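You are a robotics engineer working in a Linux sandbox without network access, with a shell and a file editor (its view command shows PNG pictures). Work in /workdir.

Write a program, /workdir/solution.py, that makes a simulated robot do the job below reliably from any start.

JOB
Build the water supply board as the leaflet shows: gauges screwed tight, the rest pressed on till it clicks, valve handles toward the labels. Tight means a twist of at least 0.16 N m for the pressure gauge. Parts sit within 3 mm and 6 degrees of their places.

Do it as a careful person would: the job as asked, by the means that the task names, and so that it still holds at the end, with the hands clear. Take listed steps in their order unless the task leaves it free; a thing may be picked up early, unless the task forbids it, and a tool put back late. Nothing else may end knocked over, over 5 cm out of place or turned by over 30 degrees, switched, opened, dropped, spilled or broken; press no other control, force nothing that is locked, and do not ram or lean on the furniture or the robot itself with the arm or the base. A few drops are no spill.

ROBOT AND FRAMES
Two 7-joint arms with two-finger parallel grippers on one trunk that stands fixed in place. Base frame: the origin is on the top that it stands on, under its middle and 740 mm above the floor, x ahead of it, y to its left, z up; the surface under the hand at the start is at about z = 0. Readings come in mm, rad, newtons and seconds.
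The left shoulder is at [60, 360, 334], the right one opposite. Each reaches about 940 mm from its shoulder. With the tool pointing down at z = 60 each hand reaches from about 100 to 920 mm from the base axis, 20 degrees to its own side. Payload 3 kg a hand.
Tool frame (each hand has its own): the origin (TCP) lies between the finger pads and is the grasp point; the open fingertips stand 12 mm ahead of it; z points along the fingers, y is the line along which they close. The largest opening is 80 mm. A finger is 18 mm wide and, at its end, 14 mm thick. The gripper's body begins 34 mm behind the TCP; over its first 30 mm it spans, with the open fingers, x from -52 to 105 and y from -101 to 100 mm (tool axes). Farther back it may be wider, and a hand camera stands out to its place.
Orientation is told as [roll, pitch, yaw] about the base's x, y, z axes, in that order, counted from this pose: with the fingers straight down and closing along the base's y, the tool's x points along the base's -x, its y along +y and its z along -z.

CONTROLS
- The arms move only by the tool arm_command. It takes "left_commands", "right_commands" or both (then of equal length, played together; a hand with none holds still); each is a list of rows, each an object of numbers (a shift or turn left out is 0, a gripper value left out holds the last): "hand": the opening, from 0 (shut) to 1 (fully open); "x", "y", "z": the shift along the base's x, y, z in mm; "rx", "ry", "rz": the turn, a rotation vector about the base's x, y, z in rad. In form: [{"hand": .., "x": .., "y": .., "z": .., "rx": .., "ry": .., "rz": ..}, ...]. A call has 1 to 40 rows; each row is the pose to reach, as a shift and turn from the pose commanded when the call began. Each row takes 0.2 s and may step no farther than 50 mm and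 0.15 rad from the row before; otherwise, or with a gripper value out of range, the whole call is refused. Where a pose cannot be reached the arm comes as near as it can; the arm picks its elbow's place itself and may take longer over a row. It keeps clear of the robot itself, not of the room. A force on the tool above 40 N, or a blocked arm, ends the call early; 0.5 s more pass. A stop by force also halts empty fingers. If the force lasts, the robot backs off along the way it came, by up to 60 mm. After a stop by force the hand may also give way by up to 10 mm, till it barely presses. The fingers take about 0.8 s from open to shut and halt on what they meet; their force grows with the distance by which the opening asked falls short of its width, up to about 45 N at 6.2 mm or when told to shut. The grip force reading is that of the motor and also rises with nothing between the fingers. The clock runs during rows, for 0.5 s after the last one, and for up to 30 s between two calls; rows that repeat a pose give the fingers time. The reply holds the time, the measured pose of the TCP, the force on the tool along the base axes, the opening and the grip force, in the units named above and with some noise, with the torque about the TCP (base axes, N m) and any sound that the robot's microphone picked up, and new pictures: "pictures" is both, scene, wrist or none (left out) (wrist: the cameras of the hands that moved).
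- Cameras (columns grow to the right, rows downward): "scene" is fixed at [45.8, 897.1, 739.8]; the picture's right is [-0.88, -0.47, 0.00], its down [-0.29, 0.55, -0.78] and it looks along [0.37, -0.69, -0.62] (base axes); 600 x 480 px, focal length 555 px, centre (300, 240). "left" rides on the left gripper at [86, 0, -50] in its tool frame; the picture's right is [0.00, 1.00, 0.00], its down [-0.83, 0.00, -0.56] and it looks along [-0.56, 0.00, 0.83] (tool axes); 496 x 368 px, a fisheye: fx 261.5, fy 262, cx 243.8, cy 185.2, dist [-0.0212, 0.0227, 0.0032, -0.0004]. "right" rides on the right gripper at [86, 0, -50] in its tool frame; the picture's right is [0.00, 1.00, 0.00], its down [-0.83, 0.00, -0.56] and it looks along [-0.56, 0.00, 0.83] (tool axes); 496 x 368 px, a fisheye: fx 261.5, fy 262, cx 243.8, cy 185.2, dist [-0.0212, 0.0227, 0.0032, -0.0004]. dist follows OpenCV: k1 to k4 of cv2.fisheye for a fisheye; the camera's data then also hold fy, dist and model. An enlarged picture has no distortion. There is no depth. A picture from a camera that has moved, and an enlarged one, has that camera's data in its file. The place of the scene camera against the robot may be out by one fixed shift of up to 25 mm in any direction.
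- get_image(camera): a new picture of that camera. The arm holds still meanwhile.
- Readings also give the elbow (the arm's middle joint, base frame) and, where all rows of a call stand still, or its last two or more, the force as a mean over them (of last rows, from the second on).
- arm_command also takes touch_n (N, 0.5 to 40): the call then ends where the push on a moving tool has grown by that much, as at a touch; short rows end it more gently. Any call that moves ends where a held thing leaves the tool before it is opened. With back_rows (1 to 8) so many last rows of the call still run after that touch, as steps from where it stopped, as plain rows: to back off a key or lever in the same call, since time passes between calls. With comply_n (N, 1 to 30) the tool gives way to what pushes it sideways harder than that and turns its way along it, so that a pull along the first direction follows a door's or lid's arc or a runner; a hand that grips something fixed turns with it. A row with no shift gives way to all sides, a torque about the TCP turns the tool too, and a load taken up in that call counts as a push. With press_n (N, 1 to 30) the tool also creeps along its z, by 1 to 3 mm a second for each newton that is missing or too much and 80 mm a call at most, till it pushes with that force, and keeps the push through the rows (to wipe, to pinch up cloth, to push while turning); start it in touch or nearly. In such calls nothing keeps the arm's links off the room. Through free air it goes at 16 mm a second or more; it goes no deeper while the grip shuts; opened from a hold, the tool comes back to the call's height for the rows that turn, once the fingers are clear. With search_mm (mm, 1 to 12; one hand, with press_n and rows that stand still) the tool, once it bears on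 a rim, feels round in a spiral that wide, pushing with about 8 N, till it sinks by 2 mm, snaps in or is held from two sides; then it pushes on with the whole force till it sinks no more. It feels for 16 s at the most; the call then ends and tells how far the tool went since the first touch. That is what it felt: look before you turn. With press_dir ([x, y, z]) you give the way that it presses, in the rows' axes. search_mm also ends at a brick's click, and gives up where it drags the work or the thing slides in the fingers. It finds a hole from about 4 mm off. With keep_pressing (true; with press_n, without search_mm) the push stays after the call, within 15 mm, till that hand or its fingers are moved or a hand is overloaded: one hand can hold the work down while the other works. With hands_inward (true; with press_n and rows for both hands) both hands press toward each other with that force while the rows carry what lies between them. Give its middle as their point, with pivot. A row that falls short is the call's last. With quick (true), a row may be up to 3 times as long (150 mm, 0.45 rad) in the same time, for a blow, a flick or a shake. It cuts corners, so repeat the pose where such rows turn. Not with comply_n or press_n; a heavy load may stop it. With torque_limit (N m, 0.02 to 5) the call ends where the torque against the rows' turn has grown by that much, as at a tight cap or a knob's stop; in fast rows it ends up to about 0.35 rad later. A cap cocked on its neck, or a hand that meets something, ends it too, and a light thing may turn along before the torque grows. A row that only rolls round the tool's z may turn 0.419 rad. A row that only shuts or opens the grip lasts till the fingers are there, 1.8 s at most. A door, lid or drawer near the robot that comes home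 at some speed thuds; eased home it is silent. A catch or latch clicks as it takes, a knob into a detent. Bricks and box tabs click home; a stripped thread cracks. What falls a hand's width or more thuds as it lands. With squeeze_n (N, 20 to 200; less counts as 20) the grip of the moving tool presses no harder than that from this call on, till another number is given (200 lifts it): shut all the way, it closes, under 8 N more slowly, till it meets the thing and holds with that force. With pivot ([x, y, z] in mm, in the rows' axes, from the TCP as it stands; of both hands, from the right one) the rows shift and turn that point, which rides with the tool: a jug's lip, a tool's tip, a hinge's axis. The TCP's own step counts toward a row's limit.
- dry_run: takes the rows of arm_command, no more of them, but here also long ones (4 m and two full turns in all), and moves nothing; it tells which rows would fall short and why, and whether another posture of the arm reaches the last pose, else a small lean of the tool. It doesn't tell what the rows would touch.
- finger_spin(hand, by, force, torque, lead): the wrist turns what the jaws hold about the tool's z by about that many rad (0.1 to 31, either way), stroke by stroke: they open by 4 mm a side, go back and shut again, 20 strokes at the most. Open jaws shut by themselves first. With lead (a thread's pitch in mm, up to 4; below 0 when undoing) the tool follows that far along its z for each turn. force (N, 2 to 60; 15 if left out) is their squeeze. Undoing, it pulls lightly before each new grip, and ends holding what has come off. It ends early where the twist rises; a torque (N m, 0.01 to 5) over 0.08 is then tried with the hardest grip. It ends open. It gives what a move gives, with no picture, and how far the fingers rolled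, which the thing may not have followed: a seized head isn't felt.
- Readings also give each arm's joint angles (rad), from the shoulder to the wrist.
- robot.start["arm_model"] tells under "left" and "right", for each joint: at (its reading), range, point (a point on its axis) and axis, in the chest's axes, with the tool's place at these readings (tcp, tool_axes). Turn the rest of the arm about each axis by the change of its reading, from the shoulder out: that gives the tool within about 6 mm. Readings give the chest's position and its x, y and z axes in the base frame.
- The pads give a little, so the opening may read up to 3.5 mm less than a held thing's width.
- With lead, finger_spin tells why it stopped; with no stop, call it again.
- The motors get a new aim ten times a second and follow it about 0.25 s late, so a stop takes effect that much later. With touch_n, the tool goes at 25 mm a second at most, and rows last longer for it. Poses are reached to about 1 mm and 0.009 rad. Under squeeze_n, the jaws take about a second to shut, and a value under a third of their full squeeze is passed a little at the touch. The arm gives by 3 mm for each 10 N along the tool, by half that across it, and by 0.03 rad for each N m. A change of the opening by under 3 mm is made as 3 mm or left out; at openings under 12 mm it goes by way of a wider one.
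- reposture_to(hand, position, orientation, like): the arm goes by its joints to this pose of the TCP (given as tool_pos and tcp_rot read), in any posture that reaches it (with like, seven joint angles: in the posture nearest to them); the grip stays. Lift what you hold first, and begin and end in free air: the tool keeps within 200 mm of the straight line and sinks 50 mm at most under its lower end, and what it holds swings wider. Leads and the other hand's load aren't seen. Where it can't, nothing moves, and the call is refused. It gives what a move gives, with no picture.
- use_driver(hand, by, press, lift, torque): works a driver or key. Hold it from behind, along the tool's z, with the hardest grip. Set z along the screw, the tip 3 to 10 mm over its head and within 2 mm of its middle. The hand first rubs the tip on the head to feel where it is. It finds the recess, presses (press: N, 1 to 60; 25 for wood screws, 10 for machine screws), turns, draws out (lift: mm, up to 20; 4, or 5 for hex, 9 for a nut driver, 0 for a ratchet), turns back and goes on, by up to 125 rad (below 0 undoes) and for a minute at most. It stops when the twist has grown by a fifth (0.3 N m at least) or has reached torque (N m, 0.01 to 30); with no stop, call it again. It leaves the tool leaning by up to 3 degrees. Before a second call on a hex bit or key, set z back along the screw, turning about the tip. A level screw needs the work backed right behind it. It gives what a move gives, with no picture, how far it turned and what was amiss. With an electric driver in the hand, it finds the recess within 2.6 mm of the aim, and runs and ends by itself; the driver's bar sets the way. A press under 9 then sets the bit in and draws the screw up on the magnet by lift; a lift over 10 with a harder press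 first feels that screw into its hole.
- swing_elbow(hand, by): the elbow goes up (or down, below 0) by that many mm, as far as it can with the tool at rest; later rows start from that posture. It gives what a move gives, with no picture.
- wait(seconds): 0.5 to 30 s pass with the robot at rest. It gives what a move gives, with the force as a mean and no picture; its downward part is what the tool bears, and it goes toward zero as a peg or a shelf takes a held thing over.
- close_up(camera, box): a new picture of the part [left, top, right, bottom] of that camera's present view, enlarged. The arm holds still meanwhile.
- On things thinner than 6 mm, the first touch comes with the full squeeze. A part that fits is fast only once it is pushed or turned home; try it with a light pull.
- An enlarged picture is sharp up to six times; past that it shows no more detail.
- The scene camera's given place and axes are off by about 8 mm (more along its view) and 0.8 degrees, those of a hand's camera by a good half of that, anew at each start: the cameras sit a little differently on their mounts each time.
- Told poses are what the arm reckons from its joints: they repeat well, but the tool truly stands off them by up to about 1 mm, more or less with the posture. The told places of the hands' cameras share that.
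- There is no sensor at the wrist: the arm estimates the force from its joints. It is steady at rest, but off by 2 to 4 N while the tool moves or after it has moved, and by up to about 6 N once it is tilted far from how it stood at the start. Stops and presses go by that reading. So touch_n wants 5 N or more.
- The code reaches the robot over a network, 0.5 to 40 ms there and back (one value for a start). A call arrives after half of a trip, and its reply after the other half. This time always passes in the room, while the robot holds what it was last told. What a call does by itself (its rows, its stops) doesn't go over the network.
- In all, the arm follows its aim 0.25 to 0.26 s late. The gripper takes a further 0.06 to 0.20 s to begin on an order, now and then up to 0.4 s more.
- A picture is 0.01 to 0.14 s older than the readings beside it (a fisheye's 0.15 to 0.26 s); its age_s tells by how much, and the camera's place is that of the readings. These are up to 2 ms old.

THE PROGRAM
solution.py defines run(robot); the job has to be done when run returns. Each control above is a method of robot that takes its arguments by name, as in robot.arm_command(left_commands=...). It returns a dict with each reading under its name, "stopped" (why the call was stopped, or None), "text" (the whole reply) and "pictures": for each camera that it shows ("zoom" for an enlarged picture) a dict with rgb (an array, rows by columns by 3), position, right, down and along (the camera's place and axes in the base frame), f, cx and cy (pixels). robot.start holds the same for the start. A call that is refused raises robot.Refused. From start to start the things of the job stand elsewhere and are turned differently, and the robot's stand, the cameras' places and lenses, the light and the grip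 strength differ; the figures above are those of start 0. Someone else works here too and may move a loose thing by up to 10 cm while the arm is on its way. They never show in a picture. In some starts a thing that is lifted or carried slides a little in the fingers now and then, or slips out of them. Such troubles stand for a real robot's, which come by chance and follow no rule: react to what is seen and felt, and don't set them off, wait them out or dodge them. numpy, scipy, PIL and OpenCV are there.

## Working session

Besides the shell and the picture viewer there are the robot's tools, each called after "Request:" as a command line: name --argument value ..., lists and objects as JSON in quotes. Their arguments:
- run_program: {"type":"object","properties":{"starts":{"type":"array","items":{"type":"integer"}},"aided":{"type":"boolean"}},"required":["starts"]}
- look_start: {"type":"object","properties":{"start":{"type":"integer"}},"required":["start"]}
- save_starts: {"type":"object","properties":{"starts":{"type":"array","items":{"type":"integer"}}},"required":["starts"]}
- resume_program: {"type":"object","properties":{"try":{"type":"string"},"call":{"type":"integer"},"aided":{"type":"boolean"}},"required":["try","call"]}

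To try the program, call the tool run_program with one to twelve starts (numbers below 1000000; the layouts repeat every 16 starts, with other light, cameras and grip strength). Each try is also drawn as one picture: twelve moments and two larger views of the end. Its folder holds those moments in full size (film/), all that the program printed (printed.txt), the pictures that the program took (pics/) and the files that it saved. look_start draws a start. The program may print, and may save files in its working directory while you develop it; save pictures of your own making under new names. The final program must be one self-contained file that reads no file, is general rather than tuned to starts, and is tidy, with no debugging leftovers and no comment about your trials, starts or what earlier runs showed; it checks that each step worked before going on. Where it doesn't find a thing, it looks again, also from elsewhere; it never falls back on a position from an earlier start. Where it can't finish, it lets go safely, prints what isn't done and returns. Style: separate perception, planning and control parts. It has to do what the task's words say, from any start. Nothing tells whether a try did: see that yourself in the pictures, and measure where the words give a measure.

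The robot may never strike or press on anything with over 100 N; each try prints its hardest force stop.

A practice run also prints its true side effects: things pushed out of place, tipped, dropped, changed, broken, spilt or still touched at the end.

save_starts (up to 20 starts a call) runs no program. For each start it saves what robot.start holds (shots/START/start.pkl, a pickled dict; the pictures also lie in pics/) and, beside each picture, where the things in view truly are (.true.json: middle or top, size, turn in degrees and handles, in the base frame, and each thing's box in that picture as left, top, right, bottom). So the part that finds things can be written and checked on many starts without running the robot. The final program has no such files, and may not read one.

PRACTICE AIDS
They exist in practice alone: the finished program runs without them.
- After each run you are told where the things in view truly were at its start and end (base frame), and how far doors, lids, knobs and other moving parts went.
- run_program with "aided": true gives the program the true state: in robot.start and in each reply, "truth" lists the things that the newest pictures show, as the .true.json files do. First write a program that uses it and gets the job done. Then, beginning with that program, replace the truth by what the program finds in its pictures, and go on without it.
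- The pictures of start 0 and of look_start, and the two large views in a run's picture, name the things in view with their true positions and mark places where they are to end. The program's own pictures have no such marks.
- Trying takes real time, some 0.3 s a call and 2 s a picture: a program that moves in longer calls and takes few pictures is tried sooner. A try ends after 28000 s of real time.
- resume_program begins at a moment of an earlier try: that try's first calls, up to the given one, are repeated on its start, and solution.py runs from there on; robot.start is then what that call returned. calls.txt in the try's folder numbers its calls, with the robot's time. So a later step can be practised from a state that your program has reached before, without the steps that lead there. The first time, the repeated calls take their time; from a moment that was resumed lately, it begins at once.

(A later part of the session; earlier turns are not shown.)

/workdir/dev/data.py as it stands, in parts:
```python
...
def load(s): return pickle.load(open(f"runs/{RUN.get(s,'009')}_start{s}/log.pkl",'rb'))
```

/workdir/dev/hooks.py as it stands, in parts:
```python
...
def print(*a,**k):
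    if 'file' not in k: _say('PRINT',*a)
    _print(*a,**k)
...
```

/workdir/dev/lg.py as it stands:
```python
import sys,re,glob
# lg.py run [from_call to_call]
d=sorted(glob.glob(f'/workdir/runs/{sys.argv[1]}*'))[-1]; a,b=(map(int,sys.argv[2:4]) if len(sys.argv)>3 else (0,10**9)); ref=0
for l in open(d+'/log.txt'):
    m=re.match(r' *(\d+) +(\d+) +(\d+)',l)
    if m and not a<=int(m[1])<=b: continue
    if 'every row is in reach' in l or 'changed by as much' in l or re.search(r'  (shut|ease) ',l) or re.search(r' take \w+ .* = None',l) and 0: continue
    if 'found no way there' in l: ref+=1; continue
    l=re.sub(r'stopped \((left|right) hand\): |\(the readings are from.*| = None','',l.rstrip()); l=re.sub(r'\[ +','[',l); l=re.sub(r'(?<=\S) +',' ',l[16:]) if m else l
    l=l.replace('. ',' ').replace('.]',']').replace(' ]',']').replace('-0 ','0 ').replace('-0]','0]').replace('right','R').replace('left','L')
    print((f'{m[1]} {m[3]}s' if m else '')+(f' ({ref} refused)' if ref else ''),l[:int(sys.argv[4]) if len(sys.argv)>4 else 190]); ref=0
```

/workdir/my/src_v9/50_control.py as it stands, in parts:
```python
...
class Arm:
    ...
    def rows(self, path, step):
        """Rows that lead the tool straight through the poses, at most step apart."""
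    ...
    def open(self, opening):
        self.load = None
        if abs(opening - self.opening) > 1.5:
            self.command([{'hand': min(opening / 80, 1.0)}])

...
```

```bash
cd /workdir; ls runs | tail -60 | tr '\n' ' '; ls runs/036_start77; cat runs/036_start77/printed.txt; python dev/lg.py 036_start77 0 100000 170 | grep -n -i -E "^[0-9]+ [0-9]+s +fit |pop|snap" | cut -c1-200
```

```text
031_start12 031_start13 031_start15 031_start17 031_start18 031_start19 031_start20 031_start21 031_start24 031_start25 031_start27 032_start25 032_start27 032_start32 032_start33 032_start34 032_start37 032_start39 032_start40 032_start42 032_start44 032_start45 032_start46 033_start40 033_start46 033_start48 033_start49 033_start50 033_start51 033_start52 033_start53 033_start54 033_start55 033_start56 033_start57 034_start58 034_start59 034_start60 034_start61 034_start62 034_start63 034_start64 034_start65 034_start66 034_start67 034_start68 034_start70 035_start70 036_start64 036_start66 036_start69 036_start70 036_start71 036_start72 036_start73 036_start74 036_start75 036_start76 036_start77 036_start78 calls.txt
film
film.png
job.pkl
log.txt
pics
printed.txt
snaps.pkl
solution.py
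Setback: the end stop slipped out of the left hand.
Setback: the right hand touched something on its way to the blue valve.
The water supply board is built.
16:222 1276s   fit blue header
41:286 1399s     [arm_command] heard: snap
45:292 1405s   fit red header
57:326 1477s     [arm_command] heard: snap
61:332 1482s   fit end stop on stub 2 of the blue header
77:389 1583s     [arm_command] heard: snap
79:390 1584s     [arm_command] heard: pop
82:394 1587s   fit gauge on the blue header
105:443 1749s   fit end stop on stub 2 of the red header
118:518 1913s   fit end stop on stub 2 of the red header
134:575 2021s     [arm_command] heard: snap
138:581 2028s   fit end stop on stub 4 of the red header
154:638 2132s     [arm_command] heard: snap
158:643 2138s   fit gauge on the red header
186:714 2369s   fit blue valve on stub 1 of the blue header
213:790 2503s   fit blue valve on stub 3 of the blue header
222:806 2540s   fit blue valve on stub 3 of the blue header
241:872 2663s      [arm_command] heard: snap
245:881 2673s   fit blue valve on stub 4 of the blue header
271:952 2810s      [arm_command] heard: snap
275:961 2817s   fit red valve on stub 1 of the red header
294:1023 2926s      [arm_command] heard: snap, snap
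298:1031 2933s   fit red valve on stub 3 of the red header
317:1088 3021s      [arm_command] heard: snap
```

```bash
cd /workdir; export OMP_NUM_THREADS=1; python dev/lg.py 036_start77 643 812 200 | cut -c1-210; python dev/lg.py 036_start77 1005 1031 200
```

```text
643 2138s   clear_board
643 2138s   fit gauge on the red header
643 2138s    fetch gauge on the red header
643 2139s     examine <gauge [500, -528, 24] t90> R
651 2151s     = <gauge [499, -526, 24] t90> err[-0.7 1.5 -0.2] tilt 90/91 c0.67
651 2151s     pick_up
656 2156s      recheck R <gauge [499, -526, 24] t90> err[-1.2 0.8 -0.1] tilt 90/91 #35 s0.73 d[-0.6 -0.7 0.1] r[0 0 -0.8]
658 2159s       feel R [499.6 -527.2 26.9]t30 = 0.31 at [499.8 -527 27] F[-1.4 1.7 2.1] w60.1
659 2160s      take R <gauge [499, -527, 24] t90> side w48+12 at[3 0 21.2] m9.2 at [499.9 -527 27.1] F[-1.7 1.4 2.4] w46.9
660 2163s     hand_over R
676 2196s      check_grip R L = ( True) side w48+12 at[4.5 -0.4 23.8] m9.2 err[-0.1 0.7 -0.8] tilt 60/65 #36 s0.67 d[0.4 -1.5 -2.5] r[0 0 0]
678 2202s       feel L [407.9 203.8 157.7]t60 = 0.41 at [408.1 203.5 157.5] F[-1.4 -1.3 -1.2] w60.4
679 2204s      take L <gauge [408, 193, 151] t60> UP w48+12 at[0 0 35] m10.0 at [408 203.2 157.6] F[-1.4 -1.9 -0.7] w47.9
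691 2228s    set_on L gauge on the red header
692 2229s      check_grip L = ( True) UP w48+12 at[0 -0.6 34.2] m10.0 err[1.8 -0.9 1.5] tilt 0/5 #37 s0.52 d[0 -0.6 0.8] r[0 0 0]
692 2229s     sight_seat L gauge on the red header = [386.7 11.9 67.3]t0 off[0.6 0 0] #38 s0.59 d[0.6 0 0] r[0 0 0]
695 2234s     feel L [391.7 12.4 101.5]t0 = 9.30 at [391.3 12.3 110.8] F[-1.1 -2.4 0.2] w47.9
698 2239s     feel L [386.7 12.4 101.5]t0 = 5.94 at [387.2 12.9 107.4] F[-1.2 -1.3 -4.7] w46.9
699 2243s    press L 8 2 at [387 11.8 106.1] F[-0.8 0.1 7.3] w46.9
704 2248s    inspect L gauge on the red header = ([386.6 12.1 67.3]t0 [386.5 11.8 72.6]t0) err[0.6 0.1 -4.7] tilt 0/0 askew 0.0 high 5.3 #40
704 2248s    screw_in L gauge on the red header [386.5 11.8 72.6]t0
706 2251s      feel L [386.5 11.8 107.6]t0 = 0.44 at [386.9 11.8 107.6] F[-0.2 -2.1 -0.5] w59.7
707 2253s     take L <gauge [386, 12, 95] t0> UP w48+12 at[0 0 35] m10.0 at [387 11.9 107.6] F[-0.1 -2.2 -0.6] w46.9
708 2257s     press L 8 1.60 at [386.9 12.1 106.9] F[-0.8 -1.5 7.8] w46.9
709 2339s      [finger_spin] fingers rolled: 19.024 | strokes: 7
710 2365s      [finger_spin] stopped: the twist at the wrist rose to the torque asked for fingers rolled: 0.017 | strokes: 2 | stopped: the twist at the wrist rose to the torque asked for
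710 2365s     screw L 30 0.30 = (19.04 True) at [386.7 11.4 101.7] F[-1.2 -2.2 -1] w71.0
713 2368s    inspect L gauge on the red header = ([386.1 11.8 67.3]t0 [386.7 11.8 67.9]t0) err[0.1 -1.2 -0.7] tilt 0/0 askew -0.0 high 0.7 #41
714 2369s   clear_board
714 2369s   fit blue valve on stub 1 of the blue header
714 2369s    fetch blue valve on stub 1 of the blue header
714 2370s     examine <blue valve [201, 43, 20] t94> L
722 2385s     = <blue valve [201, 44, 20] t94> err[-0.1 -1.1 0.7] tilt 94/94 c0.86
722 2385s     pick_up
733 2399s      recheck L <blue valve [201, 44, 20] t94> err[-0.3 -1.4 0.9] tilt 94/94 #41 s0.91 d[-0.1 -0.3 0.2] r[0 0 0.4]
735 2402s       feel L [201.2 41.1 43.9]t18 = 0.75 at [201.2 40.7 43.3] F[-0.7 -2.1 -1.4] w24.4
736 2404s      take L <blue valve [201, 44, 20] t94> side w12+12 at[28.1 -12.8 35] m7.1 at [201.2 40.4 43.4] F[-0.5 -2.7 -1] w11.9
737 2407s     hand_over L
741 2415s (1 refused)      glide L = True at [377.8 140.1 147.1] F[-1.1 -0.7 -2.3] w11.9
743 2419s (1 refused)      glide L = True at [420.2 206.9 138.6] F[-2.7 -1 -1.1] w11.9
743 2419s      swing L its line L [-0.4 0.2 0.4 2.5 -2.1 -0.4 -1.7] [-0.7 -0.1 1.2 2.6 -2.5 -0.4 -2.7] [-1.8 1 1.5 2.9 -0.6 0.5 -2.8]
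745 2423s (1 refused)      glide L = True at [475.8 146.6 150.1] F[-3.1 -0.9 -1.8] w11.9
759 2448s      check_grip L R = ( True) side w12+12 at[27.8 -14.1 35.1] m7.1 err[1 -0.2 0] tilt 45/45 #42 s0.83 d[-1 -0.6 -0.5] r[0 -0.6 -0.6]
761 2455s       feel R [406.1 205.1 160]t45 = 1.06 at [407 205.3 159.6] F[-2.6 1 3.1] w35.6
762 2457s      take R <blue valve [400, 222, 150] t45> UP w24+12 at[0 0 58] m8.5 at [406.2 205.2 159.7] F[-4.4 -0.5 3.2] w23.1
774 2484s    set_on R blue valve on stub 1 of the blue header
775 2485s      check_grip R = ( True) UP w24+12 at[-0.1 0.1 57.3] m8.5 err[-0.1 0 0.1] tilt 0/1 turn -90.0 #43 s0.97 d[-0.1 0.1 0.7] r[0 0 -0.2]
775 2485s     sight_seat R blue valve on stub 1 of the blue header = [273.1 -56.7 72.8]t0 off[-0.8 1.1 0] #44 s0.67 d[-0.8 1.1 0] r[0 0 0]
778 2491s     feel R [273.2 -56.8 128.1]t0 = 3.00 at [273.1 -56.8 131.1] F[0.1 2.2 0.2] w23.1
781 2494s    inspect R blue valve on stub 1 of the blue header = ([273.2 -57.4 72.8]t0 [273.4 -57.2 72.7]t0) err[-0.8 -0.4 -0.3] tilt 0/0 turn -89.0 askew 1.0 high -0.1 #46
781 2494s    push_home R blue valve on stub 1 of the blue header [273.4 -57.2 72.7]t0
784 2497s     feel R [273.4 -57.2 159.7]t0 = 4.08 at [273.9 -57.5 163.7] F[0.4 1.5 2.4] w0.0
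785 2499s      [arm_command] stopped: stopped in row 4 (R hand): the force on the tool passed its limit at 40 N 
785 2499s     press R 30 2 at [274.4 -56.2 162.6] F[-0.8 3.8 1.3] w9.9
789 2502s    inspect R blue valve on stub 1 of the blue header = ([273.5 -57.3 72.8]t0 [273.6 -57 72]t0) err[-0.5 -0.3 0.7] tilt 0/0 turn -89.0 askew 0.9 high -0.8 #47
790 2503s   clear_board
790 2503s   fit blue valve on stub 3 of the blue header
790 2503s    fetch blue valve on stub 3 of the blue header
790 2504s     examine <blue valve [381, 151, 26] t77> R
797 2527s     = <blue valve [381, 152, 26] t74> err[0 -1 -0.7] tilt 74/74 c0.84
797 2527s     pick_up
803 2537s      recheck R <blue valve [381, 152, 26] t74> err[1.5 1.2 -0.5] tilt 74/74 #47 s0.60 d[1.5 2.2 0.2] r[0 0 -0.4]
805 2539s       feel R [379.5 125.9 23.5]t1 = 36.30 at [380.3 126.7 59.8] F[-1.4 2.3 3.2] w36.3
805 2539s      take R <blue valve [383, 154, 26] t74> side w24+12 at[1.7 6.5 11.8] m7.0 !! the R hand touched something on its way to the blue valve
805 2539s   PRINT Setback: the R hand touched something on its way to the blue valve.
806 2540s   fit blue valve on stub 3 of the blue header
806 2540s    fetch blue valve on stub 3 of the blue header
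806 2541s     examine <blue valve [625, 189, 15] t94> R
1012 2909s    set_on L red valve on stub 1 of the red header
1013 2911s      check_grip L = ( True) UP w24+12 at[-0.4 -0.1 57.4] m9.5 err[-0.2 -0.5 0.5] tilt 0/1 turn -91.0 #63 s0.92 d[-0.4 0 0.6] r[0 0 -0.4]
1013 2911s     sight_seat L red valve on stub 1 of the red header = [386.5 -57.4 72.8]t0 off[0.6 0.7 0] #64 s0.69 d[0.6 0.7 0] r[0 0 0]
1016 2917s     feel L [386.9 -57.4 128.2]t0 = 4.13 at [386.9 -57.3 132.3] F[-1.7 -2 0.6] w23.1
1019 2920s    inspect L red valve on stub 1 of the red header = ([386.9 -57.7 72.8]t0 [387.1 -58.1 74.9]t0) err[1 -0.7 -1.3] tilt 0/0 turn -90.0 askew 0.4 high 2.2 #66
1019 2920s    push_home L red valve on stub 1 of the red header [387.1 -58.1 74.9]t0
1022 2923s     feel L [387.1 -58.1 161.9]t0 = 3.13 at [387.5 -58.4 165] F[-0.9 -0.3 4.6] w0.0
1023 2926s      [arm_command] heard: snap, snap
1023 2926s     press L 30 2 at [387.3 -58.8 162.9] F[-7.8 4.9 29.9] w0.0
1030 2932s    inspect L red valve on stub 1 of the red header = ([385.9 -58.4 72.8]t0 [386 -58.2 73.1]t0) err[0 -1.4 0.7] tilt 0/0 turn -91.0 askew 0.5 high 0.3 #67
1031 2933s   clear_board
1031 2933s   fit red valve on stub 3 of the red header
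1031 2933s    fetch red valve on stub 3 of the red header
1031 2935s     examine <red valve [217, 254, 18] t93> R
```

```bash
cd /workdir; export OMP_NUM_THREADS=1; cat > dev/t_x3.py <<'E'
import pickle,sys,numpy as np
for d,a,b in (('032_start40',790,1100),('033_start40',970,1200),('033_start56',740,900),('036_start77',660,1100)):
    J=pickle.load(open(f'/workdir/runs/{d}/job.pkl','rb'))
    print(d); last=None
    ev=[(c[0],c[3]['heard']) for c in J['calls'] if c[3] and c[3].get('heard') and a<=c[0]<=b]
    print('  ',ev)
    for e in J['log']:
        if a<=e['n']<=b or e is J['log'][-1]:
            for t in e['truth'] or []:
                if t['name']=='hot water header':
                    s=str({k:v for k,v in t.items() if k not in('box','name','size','handles','boxes')})
                    if s!=last: print('  ',e['n'],s[:200])
                    last=s
E
python dev/t_x3.py
```

```text
032_start40
   [(815, 'pop'), (818, 'snap'), (825, 'pop'), (913, 'snap'), (973, 'snap')]
   793 {'centre': [386.0, 45.0, 62.0], 'yaw': -90.0, 'tilt': 0, 'foot_top_z': [30.0, 94.0]}
   828 {'centre': [386.0, 45.0, 63.0], 'yaw': -90.0, 'tilt': 0, 'foot_top_z': [31.0, 95.0]}
   2358 {'centre': [386.0, 45.0, 62.0], 'yaw': -90.0, 'tilt': 0, 'foot_top_z': [30.0, 94.0]}
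033_start40
   [(993, 'pop'), (994, 'snap'), (1002, 'pop'), (1094, 'snap'), (1156, 'snap')]
   975 {'centre': [386.0, 45.0, 62.0], 'yaw': -90.0, 'tilt': 0, 'foot_top_z': [30.0, 94.0]}
   1006 {'centre': [386.0, 45.0, 63.0], 'yaw': -90.0, 'tilt': 0, 'foot_top_z': [31.0, 95.0]}
   1365 {'centre': [386.0, 45.0, 62.0], 'yaw': -90.0, 'tilt': 0, 'foot_top_z': [30.0, 94.0]}
033_start56
   [(767, 'pop'), (849, 'snap')]
   741 {'centre': [386.0, 45.0, 62.0], 'yaw': -90.0, 'tilt': 0, 'foot_top_z': [30.0, 94.0]}
   770 {'centre': [386.0, 45.0, 63.0], 'yaw': -90.0, 'tilt': 0, 'foot_top_z': [31.0, 95.0]}
   1112 {'centre': [386.0, 45.0, 62.0], 'yaw': -90.0, 'tilt': 0, 'foot_top_z': [30.0, 94.0]}
036_start77
   [(698, 'pop'), (785, 'snap'), (872, 'snap'), (952, 'snap'), (1023, 'snap, snap'), (1088, 'snap')]
   675 {'centre': [386.0, -105.0, 62.0], 'yaw': -90.0, 'tilt': 0, 'foot_top_z': [30.0, 94.0]}
   704 {'centre': [386.0, -105.0, 63.0], 'yaw': -90.0, 'tilt': 0, 'foot_top_z': [31.0, 95.0]}
   1030 {'centre': [386.0, -105.0, 62.0], 'yaw': -90.0, 'tilt': 0, 'foot_top_z': [30.0, 94.0]}
```

```bash
cd /workdir; export OMP_NUM_THREADS=1; python dev/lg.py 032_start40 808 832 330; echo; python dev/lg.py 033_start40 986 1010 330; echo;  python dev/lg.py 033_start56 750 772 330
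```

```text
808 2444s    set_on L gauge on the red header
809 2445s      check_grip L = ( True) UP w48+12 at[-0.5 -0.1 35] m21.8 err[0.3 0.3 -0.2] tilt 0/0 #63 s0.70 d[0.6 -0.1 0] r[0 0 0]
809 2445s     sight_seat L gauge on the red header = [384.7 162.8 67.2]t0 off[-1.1 -0.7 0] #64 s0.68 d[-1.1 -0.7 0] r[0 0 0]
812 2449s     feel L [385.4 167.8 102.1]t0 = 8.98 at [385.9 167.5 111.1] F[-1.9 0.3 4] w47.1
815 2455s     feel L [384.1 163 102.1]t0 = 3.92 at [385.2 163.2 105.9] F[1.5 0.2 0.3] w47.1
816 2459s    press L 8 2 at [384.9 163.1 105.9] F[1.2 3.9 6.7] w47.1
818 2461s    [arm_command] heard: snap
820 2463s    inspect L gauge on the red header = ([384.4 163 67.2]t0 [384.5 163.1 72.1]t0) err[-1.6 0 -3.8] tilt 0/0 askew 0.0 high 4.9 #68
820 2463s    screw_in L gauge on the red header [384.5 163.1 72.1]t0
822 2466s      feel L [384.5 163.1 107.1]t0 = 0.47 at [384.1 162.9 107.2] F[-0.1 -1.1 1.2] w60.3
823 2468s     take L <gauge [385, 163, 94] t0> UP w48+12 at[0 0 35] m21.8 at [384.4 163.1 107.3] F[7.4 0.2 -6.8] w47.1
824 2472s     press L 8 1.60 at [385 163.2 106.5] F[-2.2 0 8.5] w46.9
825 2484s      [finger_spin] stopped: it has come off its thread and is still held heard: pop heard: pop | fingers rolled: 3.578 | strokes: 2 | stopped: it has come off its thread and is still held
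825 2484s     screw L 30 0.30 = (3.58 False) at [386.3 162.4 109] F[2.1 2.2 -1.3] w46.7
828 2487s    inspect L gauge on the red header = ([385.4 164.2 67.2]t0 [385.7 164 71.8]t0) err[0.4 1.2 -3.8] tilt 0/0 askew 0.0 high 4.6 #71
828 2487s    screw_in L gauge on the red header [385.7 164 71.8]t0
830 2490s      feel L [385.7 164 106.8]t0 = 0.56 at [386.2 163.7 106.6] F[0.2 0.3 1.1] w59.8
831 2492s     take L <gauge [386, 164, 94] t0> UP w48+12 at[0 0 35] m21.8 at [386.1 163.4 106.4] F[0.4 0.2 2.1] w46.7
832 2496s     press L 8 1.60 at [386.7 162.8 106] F[-2.2 -1.9 8.3] w46.7

986 2755s      check_grip L = ( True) UP w48+12 at[-0.4 -0.1 35.1] m21.8 err[-0.5 -0.3 -0.1] tilt 0/1 #68 s0.61 d[0.3 -0.3 -0.1] r[0 0 0]
986 2755s     sight_seat L gauge on the red header = [385.8 163.3 66.9]t0 off[-0.5 0.1 0] #69 s0.45 d[-0.5 0.1 0] r[0 0 0]
989 2760s     feel L [389 167.2 102]t0 = 9.34 at [389 167.3 111.3] F[0.3 1 4.3] w47.1
992 2764s     feel L [385.5 163.7 102]t0 = 4.16 at [385.8 163.5 106.1] F[-6.3 3.6 21.7] w47.1
993 2765s     [arm_command] stopped: stopped in row 1 (L hand): the force on the tool passed its limit at 40 N 
993 2765s    press L 8 2 at [386.6 163.3 105.9] F[-2.4 1.4 7.5] w47.4
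994 2767s     [arm_command] heard: snap
997 2770s    inspect L gauge on the red header = ([384.8 163.2 66.9]t0 [385.1 163.8 71.1]t0) err[-0.2 0.2 -4.1] tilt 0/0 askew 0.0 high 4.2 #73
997 2770s    screw_in L gauge on the red header [385.1 163.8 71.1]t0
999 2772s      feel L [385.1 163.8 106.1]t0 = 0.38 at [385 163.9 106.4] F[-0.2 0.2 0.4] w60.3
1000 2774s     take L <gauge [385, 164, 93] t0> UP w48+12 at[0 0 35] m21.8 at [385 163.9 106.3] F[-0.4 0.3 0.8] w47.1
1001 2777s      [arm_command] stopped: stopped in row 7 (L hand): the force on the tool passed its limit at 45 N 
1001 2777s     press L 8 1.60 at [385.7 163.6 106.3] F[-3.1 3.8 6.7] w47.1
1002 2786s      [finger_spin] stopped: it has come off its thread and is still held heard: pop heard: pop | stops so far: 4, the hardest at 45 N | fingers rolled: 1.885 | strokes: 2 | stopped: it has come off its thread and is still held
1002 2786s     screw L 30 0.30 = (1.89 False) at [387.6 164.8 113] F[2 -3.7 -0.9] w46.7
1006 2790s    inspect L gauge on the red header = ([385.8 161.8 66.9]t0 [385.4 163.1 71.2]t0) err[0.8 -1.2 -5.1] tilt 0/0 askew -0.0 high 4.3 #76
1006 2790s    screw_in L gauge on the red header [385.4 163.1 71.2]t0
1008 2793s      feel L [385.4 163.1 106.2]t0 = 1.22 at [385.8 163.2 107.3] F[-0.4 0.7 1.9] w60.5
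1009 2794s     take L <gauge [385, 163, 93] t0> UP w48+12 at[0 0 35] m21.8 at [385.9 163.3 107.3] F[-0.4 0.7 1.9] w46.7
1010 2797s     press L 8 1.60 at [386.4 162.8 106.7] F[-1.4 3.2 8] w46.7

751 2192s    set_on L gauge on the red header
752 2193s      check_grip L = ( True) UP w48+12 at[-0.6 -0.3 34.6] m21.8 err[0.5 -0.1 -0.3] tilt 0/0 #65 s0.50 d[0.5 -0.4 0.4] r[0 0 0]
752 2193s     sight_seat L gauge on the red header = [385.5 163.8 66.9]t0 off[-0.7 0.6 0] #66 s0.53 d[-0.7 0.6 0] r[0 0 0]
755 2198s     feel L [388.5 167.8 101.5]t0 = 9.06 at [388.7 167.8 110.6] F[0.3 1.6 -0.5] w47.2
758 2203s     feel L [385 164.2 101.5]t0 = 4.41 at [385.3 163.6 105.9] F[16 -3.4 -29.3] w47.2
759 2207s    press L 8 2 at [386 163.3 104.1] F[6.9 -0.5 -7.3] w47.2
762 2210s    inspect L gauge on the red header = ([385.2 163.2 66.9]t0 [385.4 163.7 71.3]t0) err[-0.8 0.2 -4] tilt 0/0 askew 0.0 high 4.4 #70
762 2210s    screw_in L gauge on the red header [385.4 163.7 71.3]t0
764 2213s      feel L [385.4 163.7 106.3]t0 = 0.83 at [385.1 163.8 105.6] F[0.9 0.8 -0.9] w60.1
765 2215s     take L <gauge [385, 164, 93] t0> UP w48+12 at[0 0 35] m21.8 at [385.2 164 105.6] F[1 0.7 -0.7] w46.8
766 2218s     press L 8 1.60 at [385.6 163.9 105.3] F[6.1 2.4 -3.1] w46.8
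767 2231s      [finger_spin] stopped: it has come off its thread and is still held heard: pop heard: pop | stops so far: 3, the hardest at 40 N | fingers rolled: 3.368 | strokes: 2 | stopped: it has come off its thread and is still held
767 2231s     screw L 30 0.30 = (3.37 False) at [385.7 162.6 111.6] F[2.3 -0.5 -4.6] w46.8
770 2235s    inspect L gauge on the red header = ([384.2 163.2 66.9]t0 [385.2 163.2 71.1]t0) err[-1.8 0.2 -4] tilt 0/0 askew 0.0 high 4.2 #73
770 2235s    screw_in L gauge on the red header [385.2 163.2 71.1]t0
772 2237s      feel L [385.2 163.2 106.1]t0 = 0.48 at [384.8 163.4 106.1] F[-0.3 1.3 -0.5] w59.8
```

```bash
cd /workdir; export OMP_NUM_THREADS=1; cat > dev/t_x4.py <<'E'
# last known true z of every part on the board, and the sounds
import pickle,sys,glob,numpy as np,collections
for d in sorted(sum((glob.glob(f'/workdir/runs/{a}*') for a in sys.argv[1:]),[])):
    try: J=pickle.load(open(d+'/job.pkl','rb'))
    except Exception as e: print(d,'no job'); continue
    last={}
    for e in J['log'][-14:]:
        for t in e['truth'] or []:
            if t['name'] in('hot ball valve','cold ball valve','brass end stop','pressure gauge','hot water header','cold water header'):
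                last[t['name'],round(t['centre'][0]/12),round(t['centre'][1]/12)]=t
    want={'hot ball valve':111,'cold ball valve':111,'brass end stop':88,'pressure gauge':89,'hot water header':62,'cold water header':62}
    odd=[(k[0],t['centre']) for k,t in last.items() if t['centre'][2]!=want[k[0]] and t['centre'][2]>55]
    heard=collections.Counter(s for c in J['calls'] if c[3] and c[3].get('heard') for s in c[3]['heard'].split(', '))
    print(d.split('/')[-1],len(last),dict(heard),odd)
E
python dev/t_x4.py 032 033 034 036 | cut -c1-250
```

```text
032_start25 16 {'snap': 10} [('hot ball valve', [238.0, 232.0, 124.0]), ('hot ball valve', [392.0, 194.0, 171.0])]
032_start27 17 {'snap': 10} [('hot ball valve', [393.0, 297.0, 166.0]), ('hot ball valve', [377.0, 44.0, 149.0]), ('hot ball valve', [404.0, -296.0, 171.0]), ('hot ball valve', [377.0, -77.0, 156.0])]
032_start32 15 {'snap': 10} [('hot ball valve', [403.0, 381.0, 165.0]), ('hot ball valve', [415.0, -301.0, 163.0])]
032_start33 16 {'snap': 10} [('hot ball valve', [399.0, 279.0, 164.0]), ('hot ball valve', [417.0, 214.0, 158.0]), ('hot ball valve', [377.0, -177.0, 157.0])]
032_start34 15 {'snap': 10} [('hot ball valve', [434.0, 230.0, 165.0]), ('hot ball valve', [330.0, -227.0, 160.0])]
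032_start37 14 {'snap': 10} [('hot ball valve', [403.0, -197.0, 173.0])]
032_start39 16 {'snap': 10} [('hot ball valve', [560.0, 340.0, 126.0]), ('hot ball valve', [424.0, 308.0, 162.0])]
032_start40 12 {'thud': 7, 'snap': 11, 'pop': 2} []
032_start42 16 {'snap': 10, 'thud': 1} [('hot ball valve', [366.0, 166.0, 160.0]), ('hot ball valve', [433.0, 265.0, 170.0])]
032_start44 16 {'snap': 10} [('hot ball valve', [410.0, -202.0, 163.0]), ('hot ball valve', [403.0, -197.0, 170.0]), ('hot ball valve', [377.0, 23.0, 157.0])]
032_start45 17 {'snap': 10} [('hot ball valve', [398.0, 195.0, 161.0]), ('hot ball valve', [377.0, -58.0, 155.0]), ('hot ball valve', [397.0, 367.0, 168.0]), ('hot ball valve', [376.0, -177.0, 157.0])]
032_start46 17 {'snap': 9, 'thud': 5} [('hot ball valve', [398.0, 312.0, 162.0]), ('hot ball valve', [376.0, -57.0, 157.0]), ('hot ball valve', [391.0, 194.0, 172.0]), ('hot ball valve', [377.0, -178.0, 156.0])]
033_start40 16 {'snap': 12, 'thud': 2, 'pop': 2} [('hot ball valve', [407.0, -250.0, 117.0]), ('hot ball valve', [377.0, -28.0, 156.0])]
033_start46 17 {'snap': 10, 'pop': 1} [('brass end stop', [274.0, -117.0, 89.0]), ('hot ball valve', [390.0, 194.0, 115.0]), ('hot ball valve', [377.0, -57.0, 156.0])]
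033_start48 16 {'snap': 10} [('hot ball valve', [395.0, 292.0, 117.0]), ('hot ball valve', [377.0, 43.0, 156.0]), ('hot ball valve', [415.0, -299.0, 115.0])]
033_start49 15 {'snap': 10} [('hot ball valve', [401.0, 190.0, 151.0]), ('hot ball valve', [377.0, -177.0, 157.0])]
033_start50 16 {'snap': 10} [('hot ball valve', [341.0, 147.0, 109.0]), ('hot ball valve', [337.0, 154.0, 117.0])]
033_start51 17 {'snap': 10} [('hot ball valve', [414.0, 226.0, 157.0]), ('hot ball valve', [377.0, -57.0, 155.0]), ('hot ball valve', [415.0, 224.0, 150.0]), ('hot ball valve', [377.0, -177.0, 153.0])]
033_start52 18 {'snap': 10} [('hot ball valve', [392.0, 195.0, 115.0]), ('hot ball valve', [377.0, -57.0, 112.0]), ('hot ball valve', [405.0, 187.0, 116.0]), ('hot ball valve', [377.0, -177.0, 155.0])]
033_start53 14 {'snap': 10, 'thud': 1} [('hot ball valve', [404.0, -197.0, 116.0])]
033_start54 17 {'snap': 10} [('hot ball valve', [399.0, 190.0, 152.0]), ('hot ball valve', [377.0, -56.0, 157.0]), ('hot ball valve', [416.0, 225.0, 154.0])]
033_start55 16 {'snap': 10} [('hot ball valve', [469.0, 250.0, 99.0]), ('hot ball valve', [405.0, -297.0, 116.0])]
033_start56 16 {'snap': 11, 'pop': 1} [('hot ball valve', [405.0, -248.0, 115.0]), ('hot ball valve', [377.0, 93.0, 157.0])]
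033_start57 17 {'snap': 10} [('hot ball valve', [240.0, 231.0, 100.0]), ('hot ball valve', [392.0, 196.0, 115.0]), ('hot ball valve', [377.0, -177.0, 154.0])]
034_start58 12 {'snap': 10, 'thud': 1} []
034_start59 12 {'snap': 10, 'thud': 1} []
034_start60 12 {'snap': 10} []
034_start61 12 {'snap': 10} []
034_start62 12 {'snap': 10, 'pop': 1} [('brass end stop', [274.0, -117.0, 89.0])]
034_start63 12 {'snap': 11, 'pop': 1} []
034_start64 12 {'snap': 9} []
034_start65 12 {'snap': 10} []
034_start66 12 {'snap': 9, 'thud': 1} []
034_start67 12 {'snap': 10} []
034_start68 12 {'snap': 10, 'thud': 1} []
034_start70 12 {'snap': 9} []
036_start64 12 {'snap': 10, 'thud': 1} []
036_start66 12 {'snap': 10} []
036_start69 12 {'snap': 10} []
036_start70 12 {'snap': 10} []
036_start71 13 {'snap': 10} [('hot ball valve', [377.0, -77.0, 156.0])]
036_start72 12 {'snap': 10} []
036_start73 12 {'snap': 10, 'pop': 1} [('brass end stop', [274.0, -117.0, 89.0])]
036_start74 12 {'snap': 10} []
036_start75 12 {'snap': 10} []
036_start76 12 {'snap': 10} []
036_start77 12 {'snap': 11, 'pop': 2} [('brass end stop', [274.0, -117.0, 89.0])]
036_start78 12 {'snap': 10} []
```

```bash
cd /workdir; export OMP_NUM_THREADS=1; cat > dev/t_x5.py <<'E'
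import pickle,numpy as np,collections
np.set_printoptions(precision=1,suppress=True,linewidth=200)
R=pickle.load(open('/workdir/my/calls.pkl','rb'))
G=collections.defaultdict(list)
for d,C in R:
    for i,c in enumerate(C[:-3]):
        n,k,a,r=c
        if not a.get('press_n'): continue
        h='left' if 'left_commands' in a else 'right'
        nx=C[i+1]; rows=nx[2].get(h+'_commands')
        if not rows: continue
        w=r[h+'_grip_width']; what='tip' if w<11 else 'header' if w<19 else 'fit' if w<30 else 'gauge'
        act='ease' if len(rows)==1 and set(rows[0])=={'z'} else 'open' if set(rows[0])=={'hand'} else 'other'
        G[what,a['press_n'],'search' if 'search_mm' in a else '',act,bool(r.get('stopped'))].append([r[h+'_force'][2],np.hypot(*r[h+'_force'][:2]),rows[0].get('z',0),nx[3][h+'_tool_pos'][2]-r[h+'_tool_pos'][2],nx[3][h+'_force'][2],'snap' in str(r.get('heard')),'pop' in str(nx[3].get('heard'))])
for k,v in sorted(G.items()):
    v=np.array(v,float); print(k,len(v),'snaps',int(v[:,5].sum()),'pops',int(v[:,6].sum()))
    for j,nm in enumerate(('Fz','Flat','cmd','dz','Fafter')): print('      ',nm,np.percentile(v[:,j],[0,10,50,90,100]),end='')
    print()
E
python dev/t_x5.py | cut -c1-250
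```

```text
('fit', 12, 'search', 'ease', False) 1 snaps 0 pops 0
       Fz [7. 7. 7. 7. 7.]       Flat [2.1 2.1 2.1 2.1 2.1]       cmd [1.5 1.5 1.5 1.5 1.5]       dz [0. 0. 0. 0. 0.]       Fafter [5.3 5.3 5.3 5.3 5.3]
('fit', 12, 'search', 'ease', True) 1 snaps 0 pops 0
       Fz [7.8 7.8 7.8 7.8 7.8]       Flat [2.4 2.4 2.4 2.4 2.4]       cmd [1.7 1.7 1.7 1.7 1.7]       dz [1.6 1.6 1.6 1.6 1.6]       Fafter [3.1 3.1 3.1 3.1 3.1]
('fit', 12, 'search', 'open', False) 1 snaps 0 pops 0
       Fz [4. 4. 4. 4. 4.]       Flat [4.1 4.1 4.1 4.1 4.1]       cmd [0. 0. 0. 0. 0.]       dz [0. 0. 0. 0. 0.]       Fafter [-1.7 -1.7 -1.7 -1.7 -1.7]
('fit', 12, 'search', 'open', True) 23 snaps 7 pops 0
       Fz [-4.4 -1.   0.7  1.9  5.7]       Flat [0.1 0.7 1.8 2.5 3.9]       cmd [0. 0. 0. 0. 0.]       dz [-1.2 -0.8 -0.1  0.   1.3]       Fafter [-1.4 -1.  -0.1  1.4  3.2]
('fit', 12, 'search', 'other', True) 8 snaps 0 pops 0
       Fz [0.3 0.3 1.4 3.2 4.5]       Flat [0.7 0.9 1.8 2.5 3.3]       cmd [ 0.   0.   0.   3.4 11.4]       dz [-2.5 -1.7 -0.8  6.6 23.2]       Fafter [-1.7 14.3 21.6 22.9 23.3]
('fit', 22, '', 'ease', False) 133 snaps 79 pops 4
       Fz [18.8 20.5 21.8 23.5 27.2]       Flat [ 5.2  6.7  9.8 12.6 16.7]       cmd [5.  5.5 5.9 6.5 7.6]       dz [-0.8  0.   0.1  0.3  3.1]       Fafter [-7.8  1.1  7.2 10.5 12.3]
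('fit', 22, '', 'open', True) 2 snaps 2 pops 0
       Fz [1.1 1.2 1.8 2.3 2.4]       Flat [0.9 1.3 2.7 4.  4.4]       cmd [0. 0. 0. 0. 0.]       dz [-0.1 -0.1 -0.  -0.   0. ]       Fafter [-1.8 -1.6 -1.1 -0.4 -0.3]
('gauge', 8, '', 'ease', False) 83 snaps 0 pops 0
       Fz [ 6.   6.4  7.3  8.8 16.3]       Flat [ 0.1  1.   3.1  5.4 10.1]       cmd [1.2 1.3 1.6 2.  4.3]       dz [0.  0.  0.  0.1 0.7]       Fafter [-8.   0.6  2.9  4.5  5.2]
('gauge', 8, '', 'ease', True) 1 snaps 0 pops 0
       Fz [7.5 7.5 7.5 7.5 7.5]       Flat [2.8 2.8 2.8 2.8 2.8]       cmd [1.6 1.6 1.6 1.6 1.6]       dz [1.2 1.2 1.2 1.2 1.2]       Fafter [-0.1 -0.1 -0.1 -0.1 -0.1]
('gauge', 8, '', 'open', False) 12 snaps 0 pops 0
       Fz [-14.9  -6.8   5.3   5.8   5.9]       Flat [1.  2.4 3.1 6.9 8.3]       cmd [0. 0. 0. 0. 0.]       dz [-2.8 -1.6 -0.   0.   0. ]       Fafter [-1.3 -0.9 -0.1  1.9  2.4]
('gauge', 10, 'search', 'other', True) 3 snaps 0 pops 0
       Fz [-1.6 -1.1  0.9  1.2  1.3]       Flat [1.2 1.2 1.3 1.8 1.9]       cmd [0. 0. 0. 0. 0.]       dz [-0.1 -0.1 -0.1 -0.   0. ]       Fafter [6.3 6.6 7.8 8.8 9.1]
('header', 22, '', 'ease', False) 89 snaps 47 pops 1
       Fz [ 8.9 13.7 16.8 19.6 21.8]       Flat [ 1.3  4.   8.  12.3 17.8]       cmd [2.1 3.5 4.4 5.3 5.9]       dz [-0.9  0.   0.   0.2  1.6]       Fafter [-8.3 -0.6  3.8  8.6 14.1]
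('header', 22, '', 'open', False) 1 snaps 0 pops 0
       Fz [1.7 1.7 1.7 1.7 1.7]       Flat [8.4 8.4 8.4 8.4 8.4]       cmd [0. 0. 0. 0. 0.]       dz [-0.2 -0.2 -0.2 -0.2 -0.2]       Fafter [1.1 1.1 1.1 1.1 1.1]
('header', 22, '', 'open', True) 6 snaps 3 pops 0
       Fz [-9.4 -9.2 -6.3 -2.5 -1.1]       Flat [0.9 1.  1.6 2.6 2.9]       cmd [0. 0. 0. 0. 0.]       dz [-0.1  0.   0.4  0.8  1.1]       Fafter [-1.5 -1.4 -0.6  0.5  0.9]
('tip', 30, '', 'ease', False) 267 snaps 255 pops 0
       Fz [27.1 28.6 30.  31.3 32.3]       Flat [ 3.2  7.1  9.5 13.  17.5]       cmd [7.5 8.  8.4 8.8 9.1]       dz [-0.3  0.   0.1  0.2  1. ]       Fafter [-2.5  5.6 10.4 13.6 15.5]
('tip', 30, '', 'ease', True) 1 snaps 1 pops 0
       Fz [6. 6. 6. 6. 6.]       Flat [2.2 2.2 2.2 2.2 2.2]       cmd [1.2 1.2 1.2 1.2 1.2]       dz [0.7 0.7 0.7 0.7 0.7]       Fafter [1.5 1.5 1.5 1.5 1.5]
('tip', 30, '', 'other', False) 13 snaps 1 pops 0
       Fz [29.1 29.1 30.1 31.3 31.5]       Flat [ 9.6  9.8 11.3 14.8 15. ]       cmd [-5. -3. -3. -3. -3.]       dz [-1.2 -1.  -0.7 -0.1  0. ]       Fafter [ 2.  20.1 21.6 23.7 24.1]
('tip', 30, '', 'other', True) 59 snaps 59 pops 0
       Fz [-2.8 -1.2  0.4  2.5  3.7]       Flat [0.3 0.6 1.6 2.7 3.9]       cmd [ 9.   9.3 10.8 12.  12.9]       dz [-0.2  8.9 11.  12.1 13.1]       Fafter [-3.3 -2.6 -0.9  1.   3.4]
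```

```bash
cd /workdir; export OMP_NUM_THREADS=1; cat > dev/t_x6.py <<'E'
import pickle,numpy as np,collections
np.set_printoptions(precision=0,suppress=True,linewidth=250)
R=pickle.load(open('/workdir/my/calls.pkl','rb'))
def f(c,h):
    r=c[3]; F=r[h+'_force']; s=str(r.get('stopped'))
    return f"z{r[h+'_tool_pos'][2]:.1f} F[{F[0]:3.0f} {F[1]:3.0f} {F[2]:3.0f}]"+('L' if 'limit' in s else ' ')+('P' if 'pop' in str(r.get('heard')) else ' ')
for d,C in R:
    for i,c in enumerate(C[:-3]):
        n,k,a,r=c
        if a.get('press_n')!=8: continue
        h='left' if 'left_commands' in a else 'right'
        if len(a[h+'_commands'])==10:
            j=next((j for j in range(i+1,min(len(C),i+30)) if C[j][2].get('press_n')==8),None)
            if j is None: print(d,'no second'); continue
            p=np.array(r[h+'_tool_pos'])
            big=max(np.abs(C[x][3][h+'_force']).max() for x in (i-1,i,j-1,j))>12 or any(x[3].get('heard') or 'limit' in str(x[3].get('stopped')) for x in C[i-1:j+2])
            if big: print(d[:3],d[-2:],h[0],'red ' if p[0]>(330 if p[0]>250 and abs(p[0]-336)>5 else 280) else 'blue','feel',f(C[i-1],h),'press',f(c,h),'shut',f(C[j-1],h),'press',f(C[j],h),'spin',f(C[j+1],h),C[j+1][3].get('fingers rolled'))
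E
python dev/t_x6.py | cut -c1-250
```

```text
032 40 l red  feel z105.9 F[  2   0   0] P press z105.9 F[  1   4   7]   shut z107.3 F[  7   0  -7]   press z106.5 F[ -2   0   8]   spin z109.0 F[  2   2  -1] P 3.578
032 45 l blue feel z105.7 F[  6  -4 -10]   press z104.8 F[ -7   8  16]   shut z106.0 F[  1  -0   3]   press z105.9 F[  1   2   8]   spin z101.0 F[  2   0   2]   18.186
033 40 l red  feel z106.1 F[ -6   4  22]   press z105.9 F[ -2   1   8]LP shut z106.3 F[ -0   0   1]   press z106.3 F[ -3   4   7]L  spin z113.0 F[  2  -4  -1] P 1.885
033 48 l blue feel z107.1 F[  2   0   1]   press z107.0 F[ -4   3  11]   shut z106.0 F[ -1   0   2]   press z105.9 F[ -5   4  13]   spin z102.5 F[  1   0  -0]   17.279
033 56 l red  feel z105.9 F[ 16  -3 -29]   press z104.1 F[  7  -0  -7]   shut z105.6 F[  1   1  -1]   press z105.3 F[  6   2  -3]   spin z111.6 F[  2  -0  -5] P 3.368
034 59 l blue feel z105.6 F[  0  -4  -8]   press z105.5 F[ -2  -2   1]   shut z105.8 F[  1  -1   0]   press z105.7 F[ -7   3  14]   spin z103.4 F[ -0  -1  -0]   17.279
036 72 l red  feel z106.4 F[  8  -1 -11]   press z105.0 F[  6  -6 -15]   shut z106.9 F[  1   1   5]   press z105.5 F[  9  -2  -8]   spin z104.9 F[ -0  -0   0]   18.64
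036 77 l red  feel z107.4 F[ -1  -1  -5] P press z106.1 F[ -1   0   7]   shut z107.6 F[ -0  -2  -1]   press z106.9 F[ -1  -2   8]   spin z102.6 F[ -1  -4  -2]   19.024
```

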